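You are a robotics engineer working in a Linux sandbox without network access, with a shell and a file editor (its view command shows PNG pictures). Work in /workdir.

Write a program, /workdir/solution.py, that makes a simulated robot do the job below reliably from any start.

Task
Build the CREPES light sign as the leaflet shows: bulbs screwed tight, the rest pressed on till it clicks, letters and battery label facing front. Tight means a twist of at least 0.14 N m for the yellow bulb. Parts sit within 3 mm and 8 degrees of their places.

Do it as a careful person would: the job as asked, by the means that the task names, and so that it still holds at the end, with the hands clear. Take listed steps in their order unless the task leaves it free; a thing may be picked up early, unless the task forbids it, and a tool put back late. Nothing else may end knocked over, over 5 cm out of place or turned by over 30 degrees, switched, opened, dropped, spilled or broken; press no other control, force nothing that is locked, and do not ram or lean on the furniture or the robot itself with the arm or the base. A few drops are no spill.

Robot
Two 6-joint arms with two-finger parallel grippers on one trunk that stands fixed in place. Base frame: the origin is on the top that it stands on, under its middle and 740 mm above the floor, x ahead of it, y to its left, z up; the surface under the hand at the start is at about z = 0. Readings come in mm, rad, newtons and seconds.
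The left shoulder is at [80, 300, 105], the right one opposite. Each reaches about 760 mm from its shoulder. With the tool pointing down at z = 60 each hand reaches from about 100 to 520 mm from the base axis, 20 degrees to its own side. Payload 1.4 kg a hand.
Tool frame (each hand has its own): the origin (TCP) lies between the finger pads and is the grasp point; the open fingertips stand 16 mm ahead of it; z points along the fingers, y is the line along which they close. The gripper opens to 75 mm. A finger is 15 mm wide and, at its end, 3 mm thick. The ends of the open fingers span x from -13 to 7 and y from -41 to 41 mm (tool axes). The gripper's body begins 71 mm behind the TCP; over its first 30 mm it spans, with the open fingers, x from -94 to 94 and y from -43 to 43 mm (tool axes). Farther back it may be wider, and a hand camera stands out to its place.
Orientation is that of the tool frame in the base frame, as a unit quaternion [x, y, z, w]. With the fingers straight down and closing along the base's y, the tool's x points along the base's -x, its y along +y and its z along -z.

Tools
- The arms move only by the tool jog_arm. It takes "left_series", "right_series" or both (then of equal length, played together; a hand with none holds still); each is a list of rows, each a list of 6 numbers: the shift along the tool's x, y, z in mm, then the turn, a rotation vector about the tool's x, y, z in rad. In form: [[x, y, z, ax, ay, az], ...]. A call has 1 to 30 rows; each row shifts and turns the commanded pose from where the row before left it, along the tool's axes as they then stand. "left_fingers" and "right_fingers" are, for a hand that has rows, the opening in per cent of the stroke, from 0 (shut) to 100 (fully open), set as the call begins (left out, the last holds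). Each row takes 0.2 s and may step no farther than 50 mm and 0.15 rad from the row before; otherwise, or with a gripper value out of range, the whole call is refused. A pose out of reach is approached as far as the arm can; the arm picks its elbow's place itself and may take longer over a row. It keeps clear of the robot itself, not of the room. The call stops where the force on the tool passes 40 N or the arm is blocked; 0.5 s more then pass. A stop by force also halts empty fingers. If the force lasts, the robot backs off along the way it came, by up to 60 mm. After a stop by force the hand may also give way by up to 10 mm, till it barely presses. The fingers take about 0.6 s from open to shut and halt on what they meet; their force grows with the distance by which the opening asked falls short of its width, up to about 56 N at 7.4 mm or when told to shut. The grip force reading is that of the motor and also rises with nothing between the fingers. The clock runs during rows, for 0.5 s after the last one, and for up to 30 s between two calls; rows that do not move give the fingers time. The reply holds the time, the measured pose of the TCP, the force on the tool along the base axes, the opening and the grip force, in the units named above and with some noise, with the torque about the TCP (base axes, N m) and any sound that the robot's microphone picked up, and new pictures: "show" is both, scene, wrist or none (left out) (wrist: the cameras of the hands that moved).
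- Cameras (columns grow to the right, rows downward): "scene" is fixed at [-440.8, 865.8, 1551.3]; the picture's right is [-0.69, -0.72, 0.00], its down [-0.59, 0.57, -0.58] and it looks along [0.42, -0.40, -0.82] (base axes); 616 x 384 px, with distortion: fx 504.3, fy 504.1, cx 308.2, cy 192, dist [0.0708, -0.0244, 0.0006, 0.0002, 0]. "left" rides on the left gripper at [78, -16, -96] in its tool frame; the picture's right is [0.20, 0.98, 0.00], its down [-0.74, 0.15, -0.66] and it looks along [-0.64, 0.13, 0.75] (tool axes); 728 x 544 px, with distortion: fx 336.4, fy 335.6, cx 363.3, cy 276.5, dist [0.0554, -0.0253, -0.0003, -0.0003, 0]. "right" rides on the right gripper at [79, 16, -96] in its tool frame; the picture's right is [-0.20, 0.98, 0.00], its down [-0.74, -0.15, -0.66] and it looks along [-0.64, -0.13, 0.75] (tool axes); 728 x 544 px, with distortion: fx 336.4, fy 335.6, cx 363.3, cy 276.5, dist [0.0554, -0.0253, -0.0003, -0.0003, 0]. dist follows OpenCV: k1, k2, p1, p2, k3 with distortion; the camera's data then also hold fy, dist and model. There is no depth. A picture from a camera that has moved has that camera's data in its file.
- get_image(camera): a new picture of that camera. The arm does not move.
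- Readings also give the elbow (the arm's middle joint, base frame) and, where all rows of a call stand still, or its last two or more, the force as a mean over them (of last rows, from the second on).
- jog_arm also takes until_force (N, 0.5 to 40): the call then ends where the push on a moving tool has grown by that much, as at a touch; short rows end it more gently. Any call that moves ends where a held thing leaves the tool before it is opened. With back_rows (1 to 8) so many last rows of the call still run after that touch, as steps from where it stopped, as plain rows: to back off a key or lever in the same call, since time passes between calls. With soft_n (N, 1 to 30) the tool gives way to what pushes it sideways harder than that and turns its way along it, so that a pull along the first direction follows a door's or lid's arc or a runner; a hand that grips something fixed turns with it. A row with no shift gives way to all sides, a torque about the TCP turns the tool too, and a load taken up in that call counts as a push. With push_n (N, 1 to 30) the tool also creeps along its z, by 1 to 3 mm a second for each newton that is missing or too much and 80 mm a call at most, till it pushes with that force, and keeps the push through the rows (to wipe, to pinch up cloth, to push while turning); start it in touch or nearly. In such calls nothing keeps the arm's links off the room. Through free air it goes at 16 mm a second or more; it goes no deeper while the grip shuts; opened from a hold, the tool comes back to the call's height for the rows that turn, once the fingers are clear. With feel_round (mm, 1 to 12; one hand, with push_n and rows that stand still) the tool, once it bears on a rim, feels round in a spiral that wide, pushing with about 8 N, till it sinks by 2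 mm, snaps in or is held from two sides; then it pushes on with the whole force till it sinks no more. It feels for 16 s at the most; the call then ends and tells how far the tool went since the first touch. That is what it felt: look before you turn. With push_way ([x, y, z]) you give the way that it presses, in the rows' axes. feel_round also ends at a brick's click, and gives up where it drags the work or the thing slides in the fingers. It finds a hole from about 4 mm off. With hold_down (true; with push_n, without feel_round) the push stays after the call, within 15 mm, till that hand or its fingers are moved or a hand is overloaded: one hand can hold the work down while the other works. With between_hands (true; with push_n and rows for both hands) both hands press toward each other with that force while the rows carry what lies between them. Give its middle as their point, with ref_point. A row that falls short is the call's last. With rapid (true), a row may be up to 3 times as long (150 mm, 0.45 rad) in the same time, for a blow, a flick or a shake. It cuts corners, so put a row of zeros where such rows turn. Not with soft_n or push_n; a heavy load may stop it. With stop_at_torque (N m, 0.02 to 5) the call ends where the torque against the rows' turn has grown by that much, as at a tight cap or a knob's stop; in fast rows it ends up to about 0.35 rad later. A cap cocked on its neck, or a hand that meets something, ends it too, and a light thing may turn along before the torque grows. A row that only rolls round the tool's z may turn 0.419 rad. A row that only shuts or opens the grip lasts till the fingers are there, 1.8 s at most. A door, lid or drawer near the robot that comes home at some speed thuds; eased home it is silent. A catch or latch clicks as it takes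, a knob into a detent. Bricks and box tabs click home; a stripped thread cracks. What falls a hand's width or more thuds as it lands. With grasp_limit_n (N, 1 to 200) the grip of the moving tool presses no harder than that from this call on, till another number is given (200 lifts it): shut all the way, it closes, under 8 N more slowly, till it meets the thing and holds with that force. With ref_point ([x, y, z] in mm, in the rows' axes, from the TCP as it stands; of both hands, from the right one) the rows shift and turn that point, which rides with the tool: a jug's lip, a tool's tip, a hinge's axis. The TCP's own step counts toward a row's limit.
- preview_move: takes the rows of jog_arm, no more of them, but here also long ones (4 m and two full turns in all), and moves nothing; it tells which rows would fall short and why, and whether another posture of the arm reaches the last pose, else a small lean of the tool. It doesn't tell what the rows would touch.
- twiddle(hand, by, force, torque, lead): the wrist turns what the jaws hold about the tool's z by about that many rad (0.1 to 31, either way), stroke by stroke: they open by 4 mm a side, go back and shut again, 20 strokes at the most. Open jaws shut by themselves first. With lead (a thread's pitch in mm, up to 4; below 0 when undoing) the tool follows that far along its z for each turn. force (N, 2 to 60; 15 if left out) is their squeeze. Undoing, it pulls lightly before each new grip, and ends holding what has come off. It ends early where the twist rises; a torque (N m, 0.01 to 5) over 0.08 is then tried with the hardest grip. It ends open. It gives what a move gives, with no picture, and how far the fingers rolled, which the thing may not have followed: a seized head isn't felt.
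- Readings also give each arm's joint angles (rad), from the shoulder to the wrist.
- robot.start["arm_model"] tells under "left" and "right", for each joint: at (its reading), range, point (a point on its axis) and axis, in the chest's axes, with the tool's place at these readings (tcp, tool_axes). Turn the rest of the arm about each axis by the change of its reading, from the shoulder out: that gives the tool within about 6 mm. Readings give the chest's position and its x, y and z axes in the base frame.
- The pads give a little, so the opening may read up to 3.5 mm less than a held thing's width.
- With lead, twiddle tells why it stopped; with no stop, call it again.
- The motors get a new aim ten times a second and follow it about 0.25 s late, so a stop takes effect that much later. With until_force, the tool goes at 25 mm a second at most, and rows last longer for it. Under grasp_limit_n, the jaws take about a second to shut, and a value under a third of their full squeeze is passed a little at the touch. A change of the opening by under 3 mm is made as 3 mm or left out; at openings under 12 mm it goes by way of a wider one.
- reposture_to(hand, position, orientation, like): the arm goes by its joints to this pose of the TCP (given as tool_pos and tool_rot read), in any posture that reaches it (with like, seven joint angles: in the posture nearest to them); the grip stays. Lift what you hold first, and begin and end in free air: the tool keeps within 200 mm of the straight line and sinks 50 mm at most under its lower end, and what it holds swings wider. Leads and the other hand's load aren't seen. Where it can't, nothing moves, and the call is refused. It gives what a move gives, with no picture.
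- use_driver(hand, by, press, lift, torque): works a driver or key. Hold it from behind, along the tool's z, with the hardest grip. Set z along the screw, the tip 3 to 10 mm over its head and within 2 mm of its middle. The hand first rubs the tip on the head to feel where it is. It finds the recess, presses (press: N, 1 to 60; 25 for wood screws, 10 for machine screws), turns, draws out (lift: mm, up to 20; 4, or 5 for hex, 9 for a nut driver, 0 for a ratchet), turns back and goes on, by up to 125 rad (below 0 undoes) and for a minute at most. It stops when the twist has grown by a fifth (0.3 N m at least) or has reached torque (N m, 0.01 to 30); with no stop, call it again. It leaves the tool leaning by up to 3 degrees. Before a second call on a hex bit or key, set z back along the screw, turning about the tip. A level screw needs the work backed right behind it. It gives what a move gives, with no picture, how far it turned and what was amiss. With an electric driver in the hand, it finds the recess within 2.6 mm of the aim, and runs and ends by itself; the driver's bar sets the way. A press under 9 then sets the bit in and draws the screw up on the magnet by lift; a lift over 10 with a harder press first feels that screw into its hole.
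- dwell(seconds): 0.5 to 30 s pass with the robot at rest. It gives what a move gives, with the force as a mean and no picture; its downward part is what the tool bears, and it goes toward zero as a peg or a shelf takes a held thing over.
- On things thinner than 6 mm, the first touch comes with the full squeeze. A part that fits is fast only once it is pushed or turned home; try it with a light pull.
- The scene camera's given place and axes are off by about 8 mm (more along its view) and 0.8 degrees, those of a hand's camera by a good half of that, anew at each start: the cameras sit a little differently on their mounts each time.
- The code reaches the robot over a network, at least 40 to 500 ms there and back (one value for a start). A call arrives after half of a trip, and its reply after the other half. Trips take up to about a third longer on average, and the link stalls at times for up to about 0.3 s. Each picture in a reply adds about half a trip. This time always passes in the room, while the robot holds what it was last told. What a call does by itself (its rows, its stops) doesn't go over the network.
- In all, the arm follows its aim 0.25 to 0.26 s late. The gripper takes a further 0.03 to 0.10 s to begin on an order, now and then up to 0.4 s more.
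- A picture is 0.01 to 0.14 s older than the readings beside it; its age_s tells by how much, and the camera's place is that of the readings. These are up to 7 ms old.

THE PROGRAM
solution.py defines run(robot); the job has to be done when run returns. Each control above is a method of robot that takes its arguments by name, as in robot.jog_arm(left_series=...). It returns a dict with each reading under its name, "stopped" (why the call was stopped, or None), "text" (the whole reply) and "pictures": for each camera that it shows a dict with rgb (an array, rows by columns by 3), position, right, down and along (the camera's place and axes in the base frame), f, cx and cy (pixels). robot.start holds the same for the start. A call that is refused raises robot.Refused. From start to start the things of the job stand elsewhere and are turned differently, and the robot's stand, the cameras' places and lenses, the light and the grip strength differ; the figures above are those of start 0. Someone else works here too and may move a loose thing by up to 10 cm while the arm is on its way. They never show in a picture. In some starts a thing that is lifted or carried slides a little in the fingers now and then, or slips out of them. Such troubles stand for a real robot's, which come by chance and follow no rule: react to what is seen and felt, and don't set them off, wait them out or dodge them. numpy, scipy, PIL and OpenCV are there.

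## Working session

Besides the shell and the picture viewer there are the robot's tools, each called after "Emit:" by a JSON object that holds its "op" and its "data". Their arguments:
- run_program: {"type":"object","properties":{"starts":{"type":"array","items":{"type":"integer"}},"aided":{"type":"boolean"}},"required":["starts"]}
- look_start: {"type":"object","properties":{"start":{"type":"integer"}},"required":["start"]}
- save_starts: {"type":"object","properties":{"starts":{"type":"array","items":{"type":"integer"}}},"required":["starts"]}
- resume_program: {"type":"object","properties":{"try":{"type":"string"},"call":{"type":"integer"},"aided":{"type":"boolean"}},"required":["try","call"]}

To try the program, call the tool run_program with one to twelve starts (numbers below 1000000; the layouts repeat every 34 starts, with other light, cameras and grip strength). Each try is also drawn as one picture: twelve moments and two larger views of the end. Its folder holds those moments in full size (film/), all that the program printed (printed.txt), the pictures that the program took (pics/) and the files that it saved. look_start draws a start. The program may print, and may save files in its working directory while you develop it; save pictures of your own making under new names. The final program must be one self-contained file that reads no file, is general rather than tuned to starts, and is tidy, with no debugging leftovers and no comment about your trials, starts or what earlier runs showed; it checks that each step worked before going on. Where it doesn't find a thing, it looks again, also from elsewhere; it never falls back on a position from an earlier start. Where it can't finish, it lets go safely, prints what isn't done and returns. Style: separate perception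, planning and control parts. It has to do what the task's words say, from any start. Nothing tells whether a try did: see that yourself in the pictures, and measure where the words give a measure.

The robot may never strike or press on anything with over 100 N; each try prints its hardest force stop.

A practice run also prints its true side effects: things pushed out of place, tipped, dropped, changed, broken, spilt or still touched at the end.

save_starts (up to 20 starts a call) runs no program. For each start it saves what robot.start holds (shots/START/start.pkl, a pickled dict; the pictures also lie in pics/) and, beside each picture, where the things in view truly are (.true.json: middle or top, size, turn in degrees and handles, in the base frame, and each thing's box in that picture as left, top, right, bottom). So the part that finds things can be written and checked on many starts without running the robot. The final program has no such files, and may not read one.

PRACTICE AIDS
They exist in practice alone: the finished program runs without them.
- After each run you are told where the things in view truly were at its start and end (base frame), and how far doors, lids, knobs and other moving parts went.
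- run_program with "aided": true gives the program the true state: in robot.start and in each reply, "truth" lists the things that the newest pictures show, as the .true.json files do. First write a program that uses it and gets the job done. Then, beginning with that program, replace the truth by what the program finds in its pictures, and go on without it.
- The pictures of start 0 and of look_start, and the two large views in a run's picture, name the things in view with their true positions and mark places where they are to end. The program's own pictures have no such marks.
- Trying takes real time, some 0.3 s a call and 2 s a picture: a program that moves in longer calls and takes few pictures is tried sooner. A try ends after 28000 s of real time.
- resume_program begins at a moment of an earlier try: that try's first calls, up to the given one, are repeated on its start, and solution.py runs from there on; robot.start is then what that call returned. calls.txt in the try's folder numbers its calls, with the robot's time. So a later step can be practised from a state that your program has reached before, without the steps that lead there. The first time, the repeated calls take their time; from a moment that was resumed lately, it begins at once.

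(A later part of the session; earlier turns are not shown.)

```bash
cd /workdir; cat src/90*.py src/86*.py
```

```text
# ----------------------------------------------------------------------------------------------
# The job
# ----------------------------------------------------------------------------------------------

MOST_MOVES = 16


class Job:
    """The leaflet's steps, each tried anew from what is seen till it is done."""

    def __init__(self, robot):
        self.rig, self.kinds, self.random = Rig(robot), kit(), np.random.default_rng(0)
        self.eyes = Eyes(self.rig, self.kinds)
        self.room = Room(self.rig.calibration, self.eyes.base)
        self.mover = Mover(self.rig, self.eyes, self.room)
        self.scout = Scout(self.mover, self.random)
        self.fitter = Fitter(self.mover)
        self.screwer = Screwer(self.fitter)
        self.strategist = Strategist(self.room, self.kinds, self.mover.reaches, self.random)

    def open_seats(self):
        return [seat for seat in self.room.seats if not any(thing.seated and thing.seat is seat for thing in self.room.things)]

    def build(self):
        self.scout.survey()
        base = self.rig.calibration.base
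        bulbs = np.mean([thing.middle for thing in self.scout.find(self.kinds["bulb"])] or [base[:3, 3]], 0)
        foot = ARM_FOOT * [1, np.sign(bulbs[1]), 1]
        sockets = sorted(self.room.seats[:len(SOCKETS)], key=lambda seat: -norm((base @ seat.frame)[:3, 3] - foot))
        for seat in sockets + self.room.seats[len(SOCKETS):]:
            if seat in (sockets[0], self.room.seats[-len(WORD)]):
                self.look_ahead()
            self.fill(seat)

    def attempt(self, name, step, *arguments):
        """Does a step; after a setback, gets ready to go on."""
        try:
            step(*arguments)
        except Setback as setback:
            print(f"{name}: {setback}")
            self.strategist.daring += 1
            if isinstance(setback, BaseAstray):
                self.scout.find_base()
            self.put_away()

    def look_ahead(self):
        """Moves the parts that the growing sign would hem in."""
        for _ in range(2):
            self.scout.find_lost()
            for thing in list(self.room.things):
                if thing in self.room.things and not thing.seat and thing.kind.name != "bulb" and self.strategist.gets_hemmed_in(thing):
                    self.attempt(thing.kind.name, self.move_aside, thing, self.rig.calibration.base[:3, 3])

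    def fill(self, seat):
        self.strategist.daring = 0
        for _ in range(MOST_MOVES):
            self.attempt(seat.name, self.advance, seat)
            if seat not in self.open_seats():
                return

    def advance(self, seat):
        """Brings a part one move nearer to being fast in a seat."""
        things = self.scout.find(self.kinds[seat.kind])
        if not things:
            raise Setback(f"no {seat.kind} was found")
        things = [thing for thing in things if thing.seat is seat] or things
        if seat.kind == "bulb" and things[0].seat is seat:
            self.screwer.screw_tight(things[0])
            return
        if seat.kind == "battery" and things[0].upright and not things[0].oriented:
            self.scout.read_label(things[0])
        thing, chain = self.strategist.to_seat(things, seat)
        if chain:
            self.transfer(thing, chain[0])
        else:
            self.make_reachable(thing, seat)

    def transfer(self, thing, transfer):
        lift = lift_at(thing)
        self.mover.take(thing, transfer)
        self.deliver(transfer.station, transfer.target, lift)

    def deliver(self, station, target, lift):
        """Brings the held part to a pose at a station and leaves it there."""
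        if station.seat is None:
            self.mover.carry_over(target, lift, station.lift + 10.0)
            self.mover.put_down(target)
        elif station.seat.kind == "bulb":
            self.screwer.set_in(station.seat, self.fitter.approach(station.seat, target, lift))
        else:
            self.fitter.press_home(station.seat, self.fitter.approach(station.seat, target, lift))

    def move_aside(self, thing, place):
        """Carries or draws a part away from a place, if that can be done; returns whether it was."""
        transfer = self.strategist.aside(thing, place)
        if transfer:
            self.transfer(thing, transfer)
            return True
        return self.draw(thing)

    def draw(self, thing, anyhow=False):
        drag = self.strategist.drag(thing, anyhow)
        if drag:
            self.mover.drag(thing, drag)
        return drag is not None

    def make_reachable(self, thing, seat):
        """With no chain of transfers: draws the part to a better place, looks for free space, or clears some."""
        self.strategist.daring += 1
        at_hand = good_grips(self.mover.reaches(thing), thing.kind, thing.pose) > 0
        if not at_hand and self.draw(thing):
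            return
        place = (self.rig.calibration.base @ seat.frame)[:3, 3] if at_hand else thing.middle
        points = table_points(place, 200.0, 20)
        unseen = self.room.unexplained()[map_cells(points)] > LEVELS[1]
        if unseen.any() and (len(thing.views) < 2 or self.strategist.daring % 3 == 0):
            self.scout.look_round(Wish(points[unseen], 300.0, tried=thing.views))
        elif not any(self.move_aside(other, place) for other in self.strategist.neighbours(thing, place)):
            self.draw(thing, anyhow=True)

    def put_away(self):
        """After a setback: sets a held part down wherever that can be done."""
        hold = self.mover.hold
        if hold is None:
            return
        thing, places = hold.thing, []
        reach, gap = self.mover.reach(hold.arm, thing), opening_for(hold.grip.width)
        stations = self.strategist.layovers(thing)
        if thing.kind.name == "bulb" and abs(thing.pose[2, 3] - BLOCK_FLOOR) < 8.0:
            stations.append(Station(thing.pose @ SPINS, 24.0, 1.5))
        for station in stations:
            tools = hold.tool_for(station.poses)
            room = np.minimum(reach.room(tools), reach.room(shift(0, 0, station.lift) @ tools))
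            for index in np.flatnonzero(room > 0.05):
                if reach.clearance(tools[index], gap) > 3.0:
                    travel = np.abs(reach.joints(tools[index]) - hold.arm.joints).max()
                    places.append((station.cost + 0.3 * travel - min(room[index], 0.2), station, station.poses[index]))
        for _, station, target in sorted(places, key=lambda place: place[0])[:12]:
            try:
                self.deliver(station, target, 24.0 * (hold.pose[2, 3] < 75))
            except Setback as setback:
                print(f"{thing.kind.name}: {setback}")
            if self.mover.hold is None:
                thing.shunned.append((hold.arm.hand, hold.grip))
                return
        raise Setback(f"the {thing.kind.name} can not be put down")

    def finish(self):
        for arm in self.rig.arms.values():
            try:
                self.mover.park(arm)
            except Setback:
                self.mover.rise(arm, TALLEST)
        if self.open_seats():
            print("Not done: " + ", ".join(seat.name for seat in self.open_seats()))
        else:
            print("The sign is built.")


def run(robot):
    job = Job(robot)
    try:
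        job.build()
    except Setback as setback:
        print(f"Stopped: {setback}")
    job.finish()
# ----------------------------------------------------------------------------------------------
# Planning: which part to move next, and how
# ----------------------------------------------------------------------------------------------

NEIGHBOURHOOD = 210.0


def lift_at(thing):
    """How far a part has to go straight up from where it rests."""
    if thing.seat:
        return thing.seat.lead + 8.0
    return 24.0 if thing.kind.name == "bulb" or carry(thing.pose, thing.kind.shell)[:, 2].min() > 15.0 else 12.0


class Strategist:
    """Plans transfers and drags for the parts as the room now holds them."""

    def __init__(self, room, kinds, reaches, random):
        self.room, self.kinds, self.reaches, self.random = room, kinds, reaches, random
        self.daring = 0

    def station_at(self, seat, cost=0.0):
        return Station(self.kinds[seat.kind].alike(self.room.calibration.base @ seat.frame), seat.lead + 10.0, cost, seat)

    def layovers(self, thing, seat=None):
        """The stations at which a part can be left on its way to a seat."""
        kind = thing.kind
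        if kind.name == "bulb":
            return [self.station_at(other, 0.5) for other in self.room.empty_seats(kind) if other is not seat]
        return [Station(shift(*place, 0) @ SPINS @ rest, 12.0,
                        0.002 * max(0.0, 110.0 - width) + self.random.uniform(0, 0.01 + 0.1 * self.daring))
                for place, width in self.room.free_spots(thing) for rest in kind.rests[:kind.layovers]
                if width > 62 or abs(rest[2, 2]) > 0.9]

    def _chain(self, thing, layovers, goals, **options):
        here = Station(thing.kind.alike(thing.pose), lift_at(thing), seat=thing.seat)
        return TransferPlanner(thing.kind, self.reaches(thing), here, layovers, goals, thing.shunned, **options).plan()

    def to_seat(self, things, seat):
        """The part with the cheapest chain of transfers to a seat, and that chain (empty if there is none)."""
        plans = [(*self._chain(thing, self.layovers(thing, seat), [self.station_at(seat)],
                               fewest=2 if seat.kind == "battery" and not thing.oriented else 1), thing) for thing in things]
        _, chain, thing = min(plans, key=lambda plan: (plan[0], foot_distance(plan[2].middle)))
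        return thing, chain

    def coming(self, thing):
        """The parts that will be on the base by the time that a part has its turn."""
        seats = self.room.seats[:self.room.seats.index(self.room.empty_seats(thing.kind)[-1])]
        return [Thing(self.kinds[seat.kind], self.room.calibration.base @ seat.frame) for seat in seats]

    def gets_hemmed_in(self, thing):
        """Whether the sign, as it grows, will stand in the way of a part that lies near it."""
        loose = [other for other in self.room.things if not other.seat]
        off_base = np.abs(carry(inverse(self.room.calibration.base), thing.middle)[:2]) - [210.0, 75.0]
        return off_base.max() < 150.0 and not good_grips(self.reaches(*loose, coming=self.coming(thing)), thing.kind, thing.pose)

    def aside(self, thing, place):
        """A transfer that leaves a part lying well away from a place, or None."""
        goals = [station for station in self.layovers(thing) if norm((station.poses[0, :3, 3] - place)[:2]) > NEIGHBOURHOOD + 40.0]
        for station in goals:
            station.cost += 0.5 * (carry(station.poses[0], thing.kind.shell)[:, 2].max() > 45.0)
        chain = goals and self._chain(thing, [], goals, later_reaches=self.reaches(thing, coming=self.coming(thing)))[1]
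        return chain[0] if chain else None

    def drag(self, thing, anyhow=False):
        """A drag after which a lying part can be taken well, or (anyhow) lies nearer to an arm; else None."""
        kind, frame = thing.kind, thing.pose
        if kind.name == "bulb" or carry(frame, kind.shell)[:, 2].max() > 45.0 or thing.seat:
            return None
        reaches, later, options = self.reaches(thing), self.reaches(thing, coming=self.coming(thing)), []
        for pulls in free_pulls(Terrain(self.room.heights([thing])), kind, frame, self.random):
            gains = -np.abs(foot_distance(thing.middle + pulls) - 360.0)
            grips = [min(good_grips(later, kind, shift(*pull) @ frame), 6) for pull in pulls]
            for k in range(2, len(pulls)):
                if min(grips[k - 1:k + 1]):
                    options.append((norm(pulls[k]) / 250.0 - 0.1 * sum(grips[k - 1:k + 1]), pulls[k]))
                elif anyhow:
                    options.append((4.0 - (gains[k] - gains[0] + 0.5 * norm(pulls[k])) / 200.0, pulls[k]))
        drags = (drag_along(reaches, kind, frame, pull) for _, pull in sorted(options, key=lambda option: option[0]))
        return next(filter(None, drags), None)

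    def neighbours(self, thing, place):
        """The other loose parts near a place, the nearest first."""
        others = [other for other in self.room.things if other is not thing and not other.seat and other.kind.name != "bulb"]
        others.sort(key=lambda other: norm((other.middle - place)[:2]))
        return [other for other in others if norm((other.middle - place)[:2]) < NEIGHBOURHOOD]
```

```bash
cd /workdir; cat src/70*.py src/80*.py
```

```text
# ----------------------------------------------------------------------------------------------
# Control: the arms
# ----------------------------------------------------------------------------------------------

MOST_ROWS = 30
SWIFT, FAST, STEADY, SLOW = (90.0, 0.28), (46.0, 0.14), (22.0, 0.07), (8.0, 0.03)
# How far a joint's aim runs ahead before it follows (rad), and how hard it then presses (N m per rad).
SLACK, STIFFNESS = np.radians([0.1, 0.4, 0.4, 0.3, 0.4, 0.2]), np.array([330.0, 330.0, 330.0, 13.0, 13.0, 13.0])


class Setback(Exception):
    """A step did not go as planned; the caller looks again and plans anew."""


def paced(poses, pace, gentle_ends=False):
    """Row ends along a stack of poses (the first left out), at most a pace (mm, rad) apart."""
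    steps = to_step(inverse(poses[:-1]) @ poses[1:])
    lengths = np.maximum(np.linalg.norm(steps[:, :3], axis=1) / pace[0], np.linalg.norm(steps[:, 3:], axis=1) / pace[1])
    marks = np.concatenate([[0.0], np.cumsum(lengths + 1e-9)])
    sizes = np.ones(int(np.ceil(marks[-1])))
    if gentle_ends:
        sizes = np.concatenate([[0.4], sizes, [0.4]])
    ends = []
    for mark in np.cumsum(sizes) / sizes.sum() * marks[-1]:
        k = min(np.searchsorted(marks, mark), len(poses) - 1) - 1
        ends.append(blend(poses[k], poses[k + 1], (mark - marks[k]) / (marks[k + 1] - marks[k])))
    return ends


class Arm:
    """One arm: its readings, its true pose, and moves given as true poses."""

    def __init__(self, rig, hand):
        self.rig, self.hand, self.calibration = rig, hand, rig.calibration
        self.shape = HandShape(hand)
        self.aim = self.reading
        self.mount, self.mount_support = None, 0.0

    def value(self, name):
        return self.rig.reply[f"{self.hand}_{name}"]

    @property
    def reading(self):
        return pose(Rotation.from_quat(self.value("tool_rot")).as_matrix(), self.value("tool_pos"))

    @property
    def joints(self):
        return arm_joints(self.hand, self.reading)

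    @property
    def tool(self):
        return self.calibration.true_tool(self.hand, self.joints)

    @property
    def gap(self):
        return self.value("finger_gap")

    def joints_for(self, tool):
        return self.calibration.read_joints(self.hand, tool)

    def as_read(self, tool):
        return arm_pose(self.hand, self.joints_for(tool))

    def bearing(self, tool, point, force):
        """What to add to the joints' aim so that the tool, held up at a pose, presses straight down at a point."""
        _, points, axes = arm_chain(self.hand, self.joints_for(tool))
        return 1e-3 * np.sum(np.cross(point - points, -force * UP) * axes, -1) / STIFFNESS

    def astray(self, end):
        """Whether the tool is farther from a row end than the joints' slack explains."""
        distance, angle = apart(self.reading, end)
        return distance > 9.0 or angle > 0.06

    def line(self, start, end, pace):
        """Row ends for a straight move between true poses."""
        return paced(np.array([self.as_read(start), self.as_read(end)]), pace)

    def way(self, joints, pace=FAST):
        """Row ends for a route given in joint angles."""
        return paced(arm_pose(self.hand, joints), pace, gentle_ends=True)

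    def rows(self, ends, longest):
        """The rows that lead from the present aim through these poses."""
        rows = []
        for start, end in zip([self.aim] + ends, ends):
            stops = [start] + paced(np.array([start, end]), longest)
            rows += [to_step(inverse(a) @ b).round(5).tolist() for a, b in zip(stops, stops[1:])]
        return rows

    def jog(self, ends, gap=None, look=False, **options):
        """Runs through row ends (as read); returns why it was stopped, or None."""
        rows = self.rows(ends, (147.0, 0.44) if options.get("rapid") else (49.0, 0.148))
        if gap is not None:
            options[f"{self.hand}_fingers"] = float(np.clip(100 * gap / STROKE, 0, 100))
        for chunk in np.array_split(np.arange(len(rows)), -(-len(rows) // MOST_ROWS)):
            if look and chunk[-1] == len(rows) - 1:
                options["show"] = "wrist"
            reply = self.rig.call("jog_arm", **{f"{self.hand}_series": [rows[k] for k in chunk]}, **options)
            halted = reply["stopped"] or next((key for key in reply if "out of reach" in key), None)
            if halted:
                self.aim = self.reading
                return reply["stopped"] or (halted if self.astray(ends[-1]) else None)
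        self.aim = ends[-1]
        return None

    def resume(self):
        """Takes the aim back to where the tool is, after it has not got to a row end."""
        self.jog([self.reading])
        if self.astray(self.aim):
            self.aim = self.reading

    def grip(self, gap, **options):
        return self.jog([self.aim], gap, **options)

    def correct(self, tool, pace=SLOW, look=False):
        """Moves the aim by as much as the tool is off a true pose."""
        ends = paced(np.array([self.aim, self.aim @ inverse(self.reading) @ self.as_read(tool)]), pace)
        return self.jog(ends + ends[-1:] * look, look=look)


class Descent:
    """Comes down to tool poses the same way each time, so that the joints' slack repeats and can be allowed for."""

    def __init__(self, arm, tool):
        back = arm.joints_for(shift(0, 0, 7.0) @ tool) - arm.joints_for(tool)
        self.arm, self.back = arm, np.copysign(np.maximum(np.abs(back), 2.4 * SLACK), back)
        self.lag, self.hovers = -np.copysign(SLACK, back), 0

    def aim_for(self, tool, extra=0.0):
        return arm_pose(self.arm.hand, self.arm.joints_for(tool) + self.lag + extra)

    def hover(self, tool, look=True):
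        """Goes to a pose in free air and notes how far the joints stay behind; returns what stopped it, or None."""
        over, end = self.aim_for(tool, self.back), self.aim_for(tool)
        ends = paced(np.array([self.arm.aim, over]), (12.0, 0.04)) + [over] + paced(np.array([over, end]), (4.0, 0.03))
        stopped = self.arm.jog(ends + [end], look=look)
        if not stopped and self.arm.astray(end):
            self.arm.resume()
            return "something is in the way"
        self.hovers += 1
        self.lag += (arm_joints(self.arm.hand, self.arm.aim) - self.arm.joints - self.lag) * (0.8 if self.hovers == 1 else 0.55)
        return stopped

    def sink(self, tool):
        return self.arm.jog(paced(np.array([self.arm.aim, self.aim_for(tool)]), (4.0, 0.03)))

    def bear(self, tool, point, force):
        """Aims so that the tool, held up at a pose, presses straight down at a point with that force."""
        start, end = self.arm.aim, self.aim_for(tool, self.arm.bearing(tool, point, force))
        return self.arm.jog([blend(start, end, share) for share in (0.3, 0.6, 0.8, 1.0, 1.0)])


class Rig:
    """The robot: its two arms, its last reply and what is known of its errors."""

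    def __init__(self, robot):
        self.robot, self.reply, self.heard = robot, robot.start, ""
        self.calibration = Calibration()
        self.arms = {hand: Arm(self, hand) for hand in HANDS}

    def call(self, name, **arguments):
        try:
            self.reply = getattr(self.robot, name)(**arguments)
        except self.robot.Refused as refusal:
            raise Setback(f"a move was refused: {refusal}") from None
        self.heard += str(self.reply.get("heard") or "")
        return self.reply

    @property
    def clicked(self):
        return "snap" in self.heard or "click" in self.heard

    def links(self, seeing):
        """Sets of points whose hulls hold the robot's post and arms, but for one arm's wrist and hand."""
        cube = np.array(list(product((-1.0, 1.0), repeat=3)))
        chains = [(np.array([[0.0, 0.0, 20.0], [-220.0, 0.0, 600.0]]), 32.0)]
        for hand, arm in self.arms.items():
            tool, points, _ = arm_chain(hand, self.calibration.true_joints(hand, arm.joints))
            chain = np.vstack([points[0] * [1, 1, 0.3], points[1:5], carry(tool, [-40.0, 0.0, -30.0])])
            chains.append((chain[:4] if arm is seeing else chain, 42.0))
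        for chain, radius in chains:
            for start, end in zip(chain, chain[1:]):
                yield (np.linspace(start, end, 8)[:, None] + radius * cube).reshape(-1, 3)

    def shot(self, hand):
        """A hand's picture: that of the last reply if it has one, else a new one."""
        if hand not in (self.reply.get("pictures") or {}):
            self.arms[hand].jog([self.arms[hand].aim], look=True)
        return self.reply["pictures"][hand]
# ----------------------------------------------------------------------------------------------
# Control: taking, carrying and putting down
# ----------------------------------------------------------------------------------------------

PARKED = np.array([-0.5, -0.35, 1.2, 1.45, np.pi / 2, 0.0])
DRAG_PRESS = 3.0


class NoWay(Setback):
    """No free way was found, and nothing has moved."""


@dataclass
class Hold:
    """A part in a hand: its pose in the tool frame as it was gripped, and as it was last seen."""
    arm: Arm
    thing: Thing
    grip: Grip
    gripped: np.ndarray
    in_tool: np.ndarray

    @property
    def pose(self):
        return self.arm.tool @ self.in_tool

    def tool_for(self, frame):
        return frame @ inverse(self.in_tool)


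class Mover:
    """Moves the arms and the parts about without touching anything else."""

    def __init__(self, rig, eyes, room):
        self.rig, self.eyes, self.room = rig, eyes, room
        self.hold = None

    def reach(self, arm, *without, coming=()):
        """What an arm can do while the other is parked, leaving some parts out of account."""
        heights = self.room.heights(without, coming)
        parked, points, _ = arm_chain(OTHER[arm.hand], PARKED)
        for x, y, _ in np.linspace(points[2], parked[:3, 3], 5):
            stamp_column(heights, x, y, 85, WALL)
        return Reach(arm.shape, self.rig.calibration, Terrain(heights))

    def reaches(self, *without, coming=()):
        return {hand: self.reach(arm, *without, coming=coming) for hand, arm in self.rig.arms.items()}

    def move(self, arm, ends, gap=None, look=False, **options):
        """Runs through row ends that should meet nothing."""
        stopped = arm.jog(ends + ends[-1:] * look, gap, look, **options)
        if look and not stopped and arm.astray(ends[-1]):
            arm.resume()
            stopped = "it fell short" if apart(arm.reading, ends[-1])[0] > 20.0 else None
        self.checked(stopped)

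    def checked(self, stopped=None):
        """Makes sure that a held part is still there and that the last move was not stopped."""
        hold = self.hold
        if hold and hold.arm.gap < 0.45 * hold.grip.width:
            hold.thing.pose, hold.thing.dropped, self.hold = hold.pose, True, None
            self.room.lose(hold.thing)
            raise Setback(f"the {hold.thing.kind.name} slipped out of the fingers")
        if stopped:
            raise Setback(f"a move was cut short: {stopped}")

    def travel(self, arm, joints, gap=None, first=(), look=True):
        """Goes through the row ends of first, then by a free way to the joint angles."""
        hold = self.hold if self.hold and self.hold.arm is arm else None
        start = arm_joints(arm.hand, first[-1]) if len(first) else arm.joints
        load = carry(hold.in_tool, hold.thing.kind.shell) if hold else None
        path = self.reach(arm, hold and hold.thing).route(start, joints, max(arm.gap, gap or 0.0), load)
        if path is None:
            raise NoWay(f"no free way for the {arm.hand} arm")
        self.move(arm, [*first, *arm.way(path)], gap, look)

    def rise(self, arm, height):
        """Raises the hand straight up, if it is lower than that."""
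        reach, steps = self.reach(arm), np.arange(0.0, height - arm.tool[2, 3], 10.0)
        if len(steps) > 1:
            arm.jog(arm.way(np.array([reach.raised(arm.joints, step) for step in steps])))

    def park(self, arm):
        if np.abs(arm.joints - PARKED)[:5].max() > 0.1:
            self.travel(arm, np.append(PARKED[:5], np.clip(arm.joints[5], -1.0, 1.0)), look=False)

    def working_arm(self, hand):
        self.park(self.rig.arms[OTHER[hand]])
        return self.rig.arms[hand]

    def bring(self, arm, tool, within, tries=2):
        """Corrects the aim till the tool is that near a pose; returns how far off it stays."""
        for _ in range(tries):
            distance, angle = apart(arm.tool, tool)
            if distance < within and angle < within / 80 or distance > 9.0:
                break
            arm.correct(tool)
        return apart(arm.tool, tool)[0]

    def back_off(self, arm, gap=None, look=False):
        """Opens the fingers, if asked, and draws the hand back along itself."""
        if gap is not None:
            arm.grip(gap)
        here = arm.tool
        ends = arm.line(here, self.reach(arm).eased(here @ shift(0, 0, -BACK_OFF)), STEADY)
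        arm.jog(ends + ends[-1:] * look, look=look)

    def come_near(self, hand, thing, source, tool, gap):
        """Goes to just behind a tool pose at a part and measures the part; returns the arm and both poses anew."""
        arm = self.working_arm(hand)
        reach = self.reach(arm, thing)
        self.travel(arm, reach.joints(reach.eased(tool @ shift(0, 0, -BACK_OFF))), gap)
        found = self.sight(arm, thing, source)
        corrected = found @ inverse(source) @ tool
        distance, angle = apart(tool, corrected)
        if distance > 16 or angle > 0.25 or reach.room(corrected) < -0.01 or reach.clearance(corrected, gap) < 0.0:
            raise Setback(f"the {thing.kind.name} does not lie as was thought")
        return arm, found, corrected

    def sight(self, arm, thing, source):
        """Measures a resting part from nearby and makes sure what it is."""
        picture, kind = self.eyes.picture(arm), thing.kind
        others = [(other.kind.model, other.pose) for other in self.room.things if other is not thing]
        fit, found = self.eyes.find_nearby(picture, kind, source, others + [(self.eyes.base, self.rig.calibration.base)])
        face_on = abs(unit(picture.camera[:3, 3] - thing.middle) @ source[:3, 1]) > 0.55
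        if kind.colour == RED and fit.count > 20 and face_on and thing.credit < np.inf:
            self.room.rename(thing, self.eyes.likeliest_letter(picture, kind, found))
            if thing.kind is not kind:
                raise Setback(f"the {kind.name} has turned out to be the {thing.kind.name}")
        if fit.support < 0.4 or fit.count < 20:
            self.room.lose(thing)
            raise Setback(f"the {kind.name} is not where it was")
        if abs(source[2, 3] - nearest_rest(kind, source)[0][2, 3]) < 8:
            found[2, 3] = nearest_rest(kind, source)[0][2, 3]
            self.eyes.learn(picture, fit, found)
        thing.pose = nearest_rest(kind, picture.camera @ fit.seen_from)[1]
        return thing.pose

    def take(self, thing, transfer):
        """Goes to a part, measures it from nearby and grips it."""
        grip, gap = transfer.grip, opening_for(transfer.grip.width)
        thing.shunned.append((transfer.hand, grip))
        arm, source, tool = self.come_near(transfer.hand, thing, transfer.source, transfer.source @ grip.tool, gap)
        over = self.reach(arm).eased(tool @ shift(0, 0, -0.75 * BACK_OFF))
        stopped = arm.jog(arm.line(arm.tool, over, SLOW) + arm.line(over, tool, (12.0, 0.04)))
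        if not stopped and self.bring(arm, tool, 1.8) < 5.0:
            arm.grip(0.0, grasp_limit_n=thing.kind.squeeze)
            if abs(arm.gap - grip.width + 1.0) < 5.0:
                astray = to_step(inverse(arm.tool) @ tool) * ([1, 0, 1, 1, 1, 1] if thing.kind.name == "bulb" else
                                                               [1, 0, 1, 0, 1, 0])
                in_tool = from_step(astray) @ inverse(grip.tool)
                self.hold, thing.seat = Hold(arm, thing, grip, in_tool, in_tool), None
                return
        self.back_off(arm, gap)
        raise Setback(f"the {thing.kind.name} was not gripped")

    def regard(self, picture):
        """Measures anew how the held part sits in the fingers, and whether it has slid."""
        hold = self.hold
        hold.in_tool, slid = self.eyes.find_held(picture, hold.thing.kind, hold.gripped)
        if slid:
            hold.gripped = hold.in_tool

    def carry_over(self, target, lift, over, spare=0.0):
        """Lifts the held part and brings it to that high over a pose, or up to spare higher if there is room."""
        hold, first = self.hold, []
        arm, here, reach = hold.arm, hold.arm.tool, self.reach(hold.arm, hold.thing)
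        if lift:
            first += arm.line(here, shift(0, 0, lift) @ here, SLOW)
            first += arm.line(shift(0, 0, lift) @ here, reach.eased(shift(0, 0, lift + 15) @ here), STEADY)
        for height in over + np.linspace(spare, 0.0, 1 + int(spare / 8)):
            tool = reach.eased(hold.tool_for(shift(0, 0, height) @ target))
            if reach.room(tool) > -0.02 and reach.clearance(tool, arm.gap) > LEAST_CLEARANCE:
                break
        self.travel(arm, reach.joints(tool), first=first)

    def put_down(self, target):
        """Sets the held part, which hangs just over a place on the table, down there."""
        hold, arm = self.hold, self.hold.arm
        self.regard(self.eyes.picture(arm))
        tool, reach = hold.tool_for(shift(0, 0, -1.5) @ target), self.reach(arm, hold.thing)
        if reach.room(tool) < -0.03 or reach.clearance(tool, opening_for(hold.grip.width)) < -6.0:
            raise NoWay(f"the {hold.thing.kind.name} has slid too far to be put down there")
        over = reach.eased(shift(0, 0, 10) @ tool)
        arm.jog(arm.line(arm.tool, over, SLOW) + arm.line(over, tool, (5.0, 0.03)))
        self.checked()
        self.let_go(shift(*(hold.pose - target)[:2, 3], 0) @ target, opening_for(hold.grip.width))

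    def let_go(self, frame, gap, seat=None):
        hold, self.hold = self.hold, None
        hold.thing.pose, hold.thing.seat, hold.thing.shunned = frame, seat, []
        self.room.follow_base()
        self.back_off(hold.arm, gap)

    def drag(self, thing, drag):
        """Presses the shut fingertips on a part, draws it along the table, and measures it where it ends up."""
        arm, source, tool = self.come_near(drag.hand, thing, thing.pose, drag.tool, 0.0)
        over = shift(0, 0, 12) @ tool
        slide = pose(position=np.outer(np.linspace(0, 1, 2 + int(norm(drag.pull) / 10)), drag.pull) - 4.0 * UP) @ tool
        pressed = [arm_pose(arm.hand, arm.joints_for(step) + arm.bearing(step, step[:3, 3], DRAG_PRESS)) for step in slide]
        stopped = arm.jog(arm.line(arm.tool, over, SLOW) + paced(np.array([arm.as_read(over), pressed[0]]), (6.0, 0.03))
                          + pressed[:1] + pressed + pressed[-1:])
        thing.pose, thing.shunned = shift(*(arm.tool - tool)[:2, 3], 0) @ source, []
        here, reach = arm.tool, self.reach(arm, thing)
        over = reach.eased(shift(0, 0, 14) @ here)
        self.move(arm, arm.line(here, over, SLOW) + arm.line(over, reach.eased(over @ shift(0, 0, -25)), STEADY), look=True)
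        self.sight(arm, thing, thing.pose)
        self.checked(stopped)
```

```bash
cd /workdir; cat src/55*.py src/60*.py src/65*.py
```

```text
# ----------------------------------------------------------------------------------------------
# Planning: the hand's shape, and how each kind of part can rest and be gripped
# ----------------------------------------------------------------------------------------------

SPINS = pose(turn(2, np.arange(24) * np.pi / 12))


def lattice(corners, counts):
    """Points that fill a quadrilateral (4 corners) or the faces of a hexahedron (two rings of 4)."""
    corners = np.asarray(corners, float).reshape(-1, 4, 3)
    u, v, w = (axis.ravel()[:, None] for axis in np.meshgrid(*(np.linspace(0, 1, n) for n in counts), indexing="ij"))
    rings = [(1 - v) * ((1 - u) * ring[0] + u * ring[1]) + v * ((1 - u) * ring[3] + u * ring[2]) for ring in corners]
    outside = np.any(np.hstack([u, v, w]) % 1 == 0, 1)
    return ((1 - w) * rings[0] + w * rings[-1])[outside]


def block_corners(x0, x1, y0, y1, z0, z1):
    return np.array([[(x, y, z) for x, y in rectangle(x0, x1, y0, y1)] for z in (z0, z1)], float)


class HandShape:
    """Points on a gripper, its camera and its arm."""

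    CAMERA_PROFILE = [(70, -103), (87, -88), (101, -105), (84, -121)]
    AROUND = 42.0 * unit([(1, 0, 0), (0, 1, 0), (-1, 0, 0), (0, -1, 0), (0, 0, -1), *product((-1, 1), (-1, 1), [-1.2])])

    def __init__(self, hand):
        self.hand = hand
        fingers = []
        for side in (-1, 1):
            rings = finger_rings(FINGER + [FINGER_ROOT], side)
            fingers.append(np.vstack([lattice(rings[k:k + 2], counts)
                                      for k, counts in enumerate([(2, 3, 5), (2, 4, 4), (2, 4, 2)])]))
        camera = [[(x, -16 * SIDE[hand] + dy, z) for x, z in self.CAMERA_PROFILE] for dy in (-14, 14)]
        drum = [(-44 + 36 * np.cos(a), 36 * np.sin(a), z) for a in np.arange(8) * np.pi / 4 for z in (-125, -160, -195)]
        body = np.vstack([lattice(block_corners(-96, 14, -43, 43, -101, -69), (5, 4, 2)), lattice(camera, (2, 2, 2)),
                          [(40, -8 * SIDE[hand], -100)], drum])
        self.points = np.vstack(fingers + [body])
        self.spread = np.concatenate([np.full(len(fingers[0]), -0.5), np.full(len(fingers[1]), 0.5), np.zeros(len(body))])
        self.points, keep = np.unique(np.round(np.c_[self.points, self.spread], 1), axis=0, return_index=True)
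        self.points, self.spread = self.points[:, :3], self.spread[keep]
        self.margins = 0.03 * np.linalg.norm(self.points, axis=1)

    def opened(self, gap):
        return self.points + np.multiply.outer(np.multiply.outer(gap, self.spread), [0.0, 1.0, 0.0])

    def arm(self, joints):
        """Points round the forearm and the wrist's motor, in the room, for true joint angles."""
        _, places, axes = arm_chain(self.hand, joints)
        elbow, knuckle, wrist = places[..., 2:3, :], places[..., 3:4, :], places[..., 4:5, :]
        middles = np.concatenate([knuckle + np.array([[0.0], [0.25], [0.5], [0.8]]) * (elbow - knuckle),
                                  wrist + 64.0 * SIDE[self.hand] * axes[..., 4:5, :]], -2)
        return (middles[..., None, :] + self.AROUND).reshape(middles.shape[:-2] + (5 * len(self.AROUND), 3))


@dataclass
class Grip:
    """A tool pose in a part's own frame; firm grips may press the part home."""
    tool: np.ndarray
    width: float
    cost: float
    firm: bool


def grips_round(skin, closing, point, lead, leans, cost=0.0, firm_within=-1.0):
    """Grips closing along x (0) or y (1) with a point that far ahead of the TCP, leaning from straight down."""
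    grips = []
    for lean, flip in product(np.radians(leans), (0.0, np.pi)):
        rotation = turn(closing, lean) @ turn(2, np.pi / 2 * (1 - closing) + flip) @ turn(1, np.pi)
        tool = pose(rotation, point) @ shift(0, 0, -lead)
        x, y, z = carry(inverse(tool), skin).T
        back = np.interp(-z, [-section[0] for section in FINGER], [section[2] for section in FINGER])
        between, pads = (z < 16) & (x < 8) & (x > back - 1), (z < 15) & (z > -22) & (np.abs(x) < 6.5)
        if pads.sum() < 10 or z.min() < -58:
            continue
        low, high = y[pads].min(), y[pads].max()
        if y[between].min() > low - 1.1 and y[between].max() < high + 1.1:
            firm = abs(lean) <= np.radians(firm_within)
            grips.append(Grip(tool @ shift(0, (low + high) / 2, 0), high - low + 1, cost, firm))
    return grips


def resting(model, rotation):
    """The pose of a model so turned that it touches the table, with its middle over the origin."""
    middle = rotation @ model.middle
    return pose(rotation, [-middle[0], -middle[1], -(model.points @ rotation[2] - model.radius[:, 0]).min()])


@dataclass
class Kind:
    """A kind of part. It may be left in its first few rests; a round one looks alike after any spin about z."""
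    name: str
    model: Model
    colour: int
    rests: list
    layovers: int
    grips: list
    squeeze: float
    least_area: float
    round: bool = False
    skin: np.ndarray = field(init=False)
    shell: np.ndarray = field(init=False)
    tools: np.ndarray = field(init=False)
    widths: np.ndarray = field(init=False)

    def __post_init__(self):
        self.rests = [resting(self.model, rotation) for rotation in self.rests]
        self.skin, self.shell = self.model.skin(2), self.model.skin(9)
        self.tools, self.widths = np.array([grip.tool for grip in self.grips]), np.array([grip.width for grip in self.grips])

    def alike(self, frame):
        """The poses that can not be told from one."""
        return frame @ SPINS if self.round else frame[None]

    def yaws(self, rest):
        """The turns on the table that make it look different."""
        return [0.0] if self.round and rest[2, 2] > 0.9 else np.radians(np.arange(0, 360, 10))


QUARTER = np.pi / 2
STAND_UP_LEANS = np.array([-130, -120, -110, -100, -90, -80, -70, -65, -60, -55, -50, -42])


def letter_kind(letter):
    model = letter_model(letter)
    skin, lying = model.skin(1), QUARTER + np.arctan2(5, 70)
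    height = {"C": 72, "E": 78, "P": 67, "R": 67, "S": 72}[letter]
    grips = grips_round(skin, 0, (0, 0, height), 10, np.concatenate([STAND_UP_LEANS, -STAND_UP_LEANS]), 0.1)
    grips += grips_round(skin, 0, (0, 0, height), 4, [-32, -24, -16, -8, 8, 16, 24, 32], 0.45, 45)
    grips += grips_round(skin, 0, (0, 0, 8.5), 7, np.outer([-1, 1], np.arange(60, 141, 10)).ravel(), 0.1)
    grips += grips_round(skin, 1, (0, 0, 81), -6, np.arange(-50, 51, 7.1), 0.0, 45)
    grips += grips_round(skin, 1, (0, 0, 75), 0, [-110, -90, -70, -60, 60, 70, 90, 110], 0.2)
    rests = [turn(0, lying), np.eye(3), turn(0, -lying), turn(1, -QUARTER), turn(1, QUARTER)]
    return Kind(letter, model, RED, rests, 2, grips, 45.0, 700.0)


def battery_kind():
    model = battery_model()
    skin, grips = model.skin(1), []
    for height, upright in ((64, 0), (11, 180)):
        grips += grips_round(skin, 0, (0, 0, height), 6, upright + np.concatenate([STAND_UP_LEANS, -STAND_UP_LEANS]), 0.1)
        for closing in (0, 1):
            grips += grips_round(skin, closing, (0, 0, height), 0, upright + np.arange(-40, 41, 8), 0.0, 45)
        grips += grips_round(skin, 1, (0, 0, height), 0, upright + np.array([-110, -90, -70, -60, 60, 70, 90, 110]), 0.2)
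    grips += grips_round(skin, 0, (0, 0, 37.5), 6, np.outer([-1, 1], np.arange(50, 131, 10)).ravel(), 0.1)
    rests = [turn(0, QUARTER), np.eye(3), turn(0, -QUARTER), turn(0, np.pi), turn(1, QUARTER), turn(1, -QUARTER)]
    return Kind("battery", model, PALE, rests, 3, grips, 45.0, 800.0)


def knob_kind():
    model = knob_model()
    grips = grips_round(model.skin(1), 1, (0, 0, 12), 8, np.arange(-48, 49, 8), 0.0, 45)
    grips += grips_round(model.skin(1), 1, (0, 0, 10.5), 8, np.outer([-1, 1], np.arange(56, 181, 12)).ravel(), 0.2)
    return Kind("knob", model, PALE, [np.eye(3), turn(1, QUARTER)], 1, grips, 40.0, 250.0, True)


def bulb_kind():
    model = bulb_model()
    grips = grips_round(model.skin(1), 1, (0, 0, GLOBE_CENTRE), 3, np.arange(-64, 65, 8), 0.0, 90)
    kind = Kind("bulb", model, YELLOW, [np.eye(3), turn(1, QUARTER - 0.16)], 0, grips, 20.0, 600.0, True)
    kind.rests[0] = shift(0, 0, BLOCK_FLOOR)
    return kind


def kit():
    kinds = [bulb_kind(), knob_kind(), battery_kind()] + [letter_kind(letter) for letter in sorted(set(WORD))]
    return {kind.name: kind for kind in kinds}
# ----------------------------------------------------------------------------------------------
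# Planning: free space and the ways through it
# ----------------------------------------------------------------------------------------------

MAP_CELL, MAP_CORNER, MAP_SHAPE = 2.5, np.array([-200.0, -800.0]), (480, 640)
LEAST_ROOM, LEAST_CLEARANCE, BACK_OFF = 0.03, 2.5, 42.0


def map_cells(points):
    cells = ((points[..., :2] - MAP_CORNER) / MAP_CELL).astype(np.int32)
    return cells[..., 0].clip(0, MAP_SHAPE[0] - 1), cells[..., 1].clip(0, MAP_SHAPE[1] - 1)


def stamp_column(heights, x, y, radius, top):
    mark = np.zeros(MAP_SHAPE, np.uint8)
    row, col = map_cells(np.array([x, y]))
    cv2.circle(mark, (int(col), int(row)), int(radius / MAP_CELL), 1, -1)
    np.maximum(heights, mark * np.int16(top), out=heights)


def stamp_points(heights, points):
    np.maximum.at(heights, map_cells(points), points[:, 2].astype(np.int16) + 1)


class Terrain:
    """The heights of all that stands on the table, widened in steps to tell how clear a point is."""

    STEPS = np.array([0, 1, 2, 3, 5, 7, 10])

    def __init__(self, heights):
        self.heights = np.stack([cv2.dilate(heights, disc(step)) for step in self.STEPS], -1)
        self.heights[self.heights == 0] = -100

    def clearances(self, points, margins=0.0):
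        """How clear (mm, up to 25) each point is; the table top counts three times as far."""
        over = points[..., 2:].astype(np.float32) - self.heights[map_cells(points)]
        beside = np.minimum(over, (self.STEPS * MAP_CELL).astype(np.float32)).max(-1)
        return np.minimum(beside - margins, 3 * (points[..., 2] - margins))

    def clearance(self, points):
        return self.clearances(points).min(-1)


class Reach:
    """What one arm can do in a given terrain; joints are readings, poses are true."""

    def __init__(self, shape, calibration, terrain):
        self.hand, self.shape, self.calibration, self.terrain = shape.hand, shape, calibration, terrain

    def joints(self, tools):
        return self.calibration.read_joints(self.hand, tools)

    def room(self, tools):
        """How far (rad) the arm stays from its joints' limits, or as much from the robot's body."""
        joints = self.joints(tools)
        return np.minimum(joint_room(joints), LEAST_ROOM + body_gap(self.hand, joints) / 300.0)

    def clearances(self, tools, gaps, load=None):
        """Of each point of the hand, of the arm, and of what the hand holds (load, in the tool frame)."""
        parts = [self.terrain.clearances(carry(tools, self.shape.opened(gaps)), self.shape.margins),
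                 self.terrain.clearances(self.shape.arm(arm_joints(self.hand, tools)))]
        if load is not None:
            points = carry(tools, load)
            parts.append(np.minimum(self.terrain.clearances(points), points[..., 2] - 3.0))
        return np.concatenate(parts, -1)

    def clearance(self, tools, gaps, load=None):
        return self.clearances(tools, gaps, load).min(-1)

    def eased(self, tool):
        """The pose, leant outward about the TCP as far as the wrist and the elbow need it."""
        for _ in range(12):
            joints = self.joints(tool)
            excess = max(joints[3] - JOINT_HIGH[3] + 0.02, 0.15 * (JOINT_LOW[2] - joints[2]))
            if excess <= 0:
                break
            axis = arm_chain(self.hand, joints)[2][3]
            tool = pose(Rotation.from_rotvec(-axis * (0.5 * excess + 0.004)).as_matrix() @ tool[:3, :3], tool[:3, 3])
        return tool

    def lifting_room(self, tools, lift):
        """The room at poses and that much higher; none where the fingers would not point down."""
        room = np.full(tools.shape[:-2], -1.0)
        likely = (tools[..., 2, 2] < -0.25) & (norm(tools[..., :2, 3] - ARM_FOOT[:2] * [1, SIDE[self.hand]], axis=-1) < 770)
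        likely[likely] = joint_room(arm_joints(self.hand, tools[likely])) > -0.15
        lifted = tools[likely]
        lifted[:, 2, 3] += np.broadcast_to(lift, likely.shape)[likely]
        room[likely] = np.minimum(self.room(tools[likely]), self.room(lifted))
        return room

    def entry_clearance(self, tools, gaps):
        """The clearance of the hand as it comes to poses along its own axis."""
        clear = np.min([self.clearance(tools @ shift(0, 0, -back), gaps) for back in (0, 20, BACK_OFF)], 0)
        behind = self.joints(tools @ shift(0, 0, -BACK_OFF))
        within = ((behind > JOINT_LOW) & (behind < JOINT_HIGH))[..., [0, 4, 5]].all(-1)
        return np.where(within & (body_gap(self.hand, behind) > 0), clear, -1.0)

    def raised(self, joints, rise, draw_in=0.0):
        tool = arm_pose(self.hand, joints)
        inward = unit((ARM_FOOT * [1, SIDE[self.hand], 1] - tool[:3, 3]) * [1, 1, 0])
        moved = arm_joints(self.hand, shift(*(rise * UP + draw_in * inward)) @ tool)
        moved[[0, 4, 5]] = joints[[0, 4, 5]]
        return np.clip(moved, JOINT_LOW + 0.02, JOINT_HIGH - 0.02)

    def ways(self, start, end):
        """The corners of ways from start to end that are worth trying, the plainest first."""
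        yield [start, end]
        heights = [arm_pose(self.hand, joints)[2, 3] for joints in (start, end)]
        for draw_in, rise in product((0.0, 90.0), (0.0, 35.0, 70.0, 110.0, 160.0, 230.0)):
            yield [start, *(self.raised(joints, max(heights) + rise - height, draw_in)
                            for joints, height in zip((start, end), heights)), end]
        random = np.random.default_rng(0)
        for _ in range(150):
            first, last = (self.raised(joints, random.uniform(10, 160), random.uniform(-40, 80)) for joints in (start, end))
            middle = first + (last - first) * random.uniform(0, 1, 6).round(1)
            yield [start, first, self.raised(middle, random.uniform(0, 160), random.uniform(-40, 160)), last, end]

    def leeway(self, path, gap, load):
        """By how much a path is clearer than is wanted, and than is needed; near its ends less is asked."""
        tools = self.calibration.true_tool(self.hand, path)
        clear = np.c_[self.clearances(tools, gap, load), body_gap(self.hand, path)]
        gone = np.concatenate([[0.0], np.cumsum(norm(np.diff(tools[:, :3, 3], axis=0), axis=1))])
        wanted, needed = np.full(len(path), 15.0), np.full(len(path), LEAST_CLEARANCE)
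        for ahead, away in ((slice(None), gone), (slice(None, None, -1), gone[-1] - gone[::-1])):
            rows = clear[ahead]
            rows -= np.minimum(rows[0], 0.0) * (np.logical_and.accumulate(rows < LEAST_CLEARANCE) & (away < 120.0)[:, None])
        for end, away in ((clear[0].min(), gone), (clear[-1].min(), gone[-1] - gone)):
            wanted, needed = np.minimum(wanted, end - 2.0 + 0.12 * away), np.minimum(needed, end - 2.0 + 0.03 * away)
        return np.min(clear.min(1) - wanted), np.min(clear.min(1) - needed)

    def route(self, start, end, gap, load=None):
        """Joint angles, closely spaced, along a free way from start to end; None if none is found."""
        best, best_spare = None, -np.inf
        for count, corners in enumerate(self.ways(start, end)):
            path = np.vstack([start] + [np.linspace(a, b, 2 + int(np.abs(b - a).max() / 0.025))[1:]
                                        for a, b in zip(corners, corners[1:])])
            spare, least = self.leeway(path, gap, load)
            if spare > best_spare and least >= 0:
                best, best_spare = path, spare
            if best_spare >= -0.15 * max(count - 12, 0):
                break
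        return best
# ----------------------------------------------------------------------------------------------
# Planning: chains of transfers that bring a part to its seat
# ----------------------------------------------------------------------------------------------


def opening_for(width, tight=False):
    return np.minimum(width + (9.0 if tight else 22.0), STROKE)


def good_grips(reaches, kind, frame):
    """How many grips take a part that rests on the table with room to spare."""
    poses = kind.alike(frame)[::3]
    tools, gaps = poses[:, None] @ kind.tools, np.tile(opening_for(kind.widths), (len(poses), 1))
    count = 0
    for reach in reaches.values():
        roomy = reach.lifting_room(tools, 12.0) > 0.07
        count += np.sum(reach.entry_clearance(tools[roomy], gaps[roomy]) > 5.0) if roomy.any() else 0
    return count


@dataclass
class Station:
    """Poses in which a part may be left, how far it must go straight up there, what that costs, and the seat there."""
    poses: np.ndarray
    lift: float
    cost: float = 0.0
    seat: Seat = None


@dataclass
class Transfer:
    """One hand takes the part from one pose and leaves it in another, at a station."""
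    hand: str
    grip: Grip
    source: np.ndarray
    target: np.ndarray
    station: Station


class TransferPlanner:
    """The cheapest chain from a station to one of some goals; clearances are checked only as they are needed."""

    def __init__(self, kind, reaches, start, layovers, goals, shunned=(), fewest=1, later_reaches=None):
        self.kind, self.stations, self.fewest = kind, [start, *layovers, *goals], fewest
        self.reaches, self.later_reaches = reaches, later_reaches or reaches
        self.poses = np.concatenate([station.poses for station in self.stations])
        self.station = np.repeat(np.arange(len(self.stations)), [len(station.poses) for station in self.stations])
        self.lift, self.fee, self.seated = np.array([(station.lift, station.cost, station.seat is not None)
                                                     for station in self.stations])[self.station].T
        self.first, self.last = self.station == 0, self.station > len(layovers)
        self.free_choice = ~self.first & (self.seated == 0)
        self.costs = np.stack([self._reach_costs(reaches[hand]) for hand in HANDS], 1)
        lean = np.arccos(np.clip(-kind.tools[:, 2, 2], -1, 1))
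        self.costs[self.seated > 0] += np.where([grip.firm for grip in kind.grips], 2.5 * lean ** 2, np.inf)
        for hand, grip in shunned:
            self.costs[self.first, HANDS.index(hand)] += [0.6 * (other is grip) for other in kind.grips]
        self.checked = np.zeros(self.costs.shape[:2], bool)

    def _reach_costs(self, reach):
        room = reach.lifting_room(self.poses[:, None] @ self.kind.tools, self.lift[:, None])
        least = np.where(self.free_choice, 0.08, LEAST_ROOM)[:, None]
        return np.where(room > least, 12 * np.maximum(0.2 - room, 0) ** 2, np.inf) + [grip.cost for grip in self.kind.grips]

    def _check(self, index, side):
        """Adds the cost of nearness to obstacles and of a cramped arm for all grips of one hand at one pose."""
        reach = (self.reaches if self.first[index] else self.later_reaches)[HANDS[side]]
        costs = self.costs[index, side]
        open_ = np.flatnonzero(np.isfinite(costs))
        tools = self.poses[index] @ self.kind.tools[open_]
        clear = reach.entry_clearance(tools, opening_for(self.kind.widths[open_], self.seated[index]))
        joints = reach.joints(tools)
        cramp = np.maximum(np.c_[joints[:, 0] - 1.0, joints[:, 2] - 2.2, joints[:, 1:4].sum(1) - 3.5], 0.0).sum(1)
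        least = 5.0 if self.free_choice[index] else LEAST_CLEARANCE
        costs[open_] += np.where(clear > least, 0.005 * np.maximum(14 - clear, 0) ** 2 + 0.6 * cramp, np.inf)
        self.checked[index, side] = True

    def _cheapest(self):
        """The least cost as far as is known, and (source, side, grip, target) of each transfer in that chain."""
        costs = self.costs.reshape(len(self.poses), -1)
        arrived, rounds, best = np.where(self.first, 0.0, np.inf), [], (np.inf, 0, 0)
        for count in range(1, 6):
            if count >= best[0]:
                break
            taking = arrived[:, None] + costs
            sources = taking.argmin(0)
            leaving = taking.min(0) + costs
            columns, arrived = leaving.argmin(1), leaving.min(1) + 1.0 + self.fee
            origins = np.arange(len(arrived))
            goal = np.flatnonzero(self.last)[arrived[self.last].argmin()]
            best = min(best, (arrived[goal], count, goal)) if count >= self.fewest else best
            if self.kind.round:
                order = np.lexsort((arrived, self.station))
                origins = order[np.searchsorted(self.station[order], self.station)]
            arrived = np.where(self.first | self.last, np.inf, arrived[origins])
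            rounds.append((sources, columns, origins))
        chain, target = [], best[2]
        for number in reversed(range(best[1] if np.isfinite(best[0]) else 0)):
            sources, columns, _ = rounds[number]
            source = sources[columns[target]]
            chain.insert(0, (source, *divmod(columns[target], len(self.kind.grips)), target))
            target = rounds[number - 1][2][source]
        return best[0], chain

    def plan(self):
        """The cost and the transfers; there are none if no chain is possible."""
        for index, side in product(np.flatnonzero(~self.free_choice), (0, 1)):
            self._check(index, side)
        while True:
            cost, chain = self._cheapest()
            doubtful = {(index, side) for source, side, _, target in chain for index in (source, target)
                        if not self.checked[index, side]}
            if not doubtful:
                return cost, [Transfer(HANDS[side], self.kind.grips[grip], self.poses[source], self.poses[target],
                                       self.stations[self.station[target]]) for source, side, grip, target in chain]
            for index, side in doubtful:
                for other in np.flatnonzero((self.station == self.station[index]) & ~self.checked[:, side]):
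                    self._check(other, side)
```

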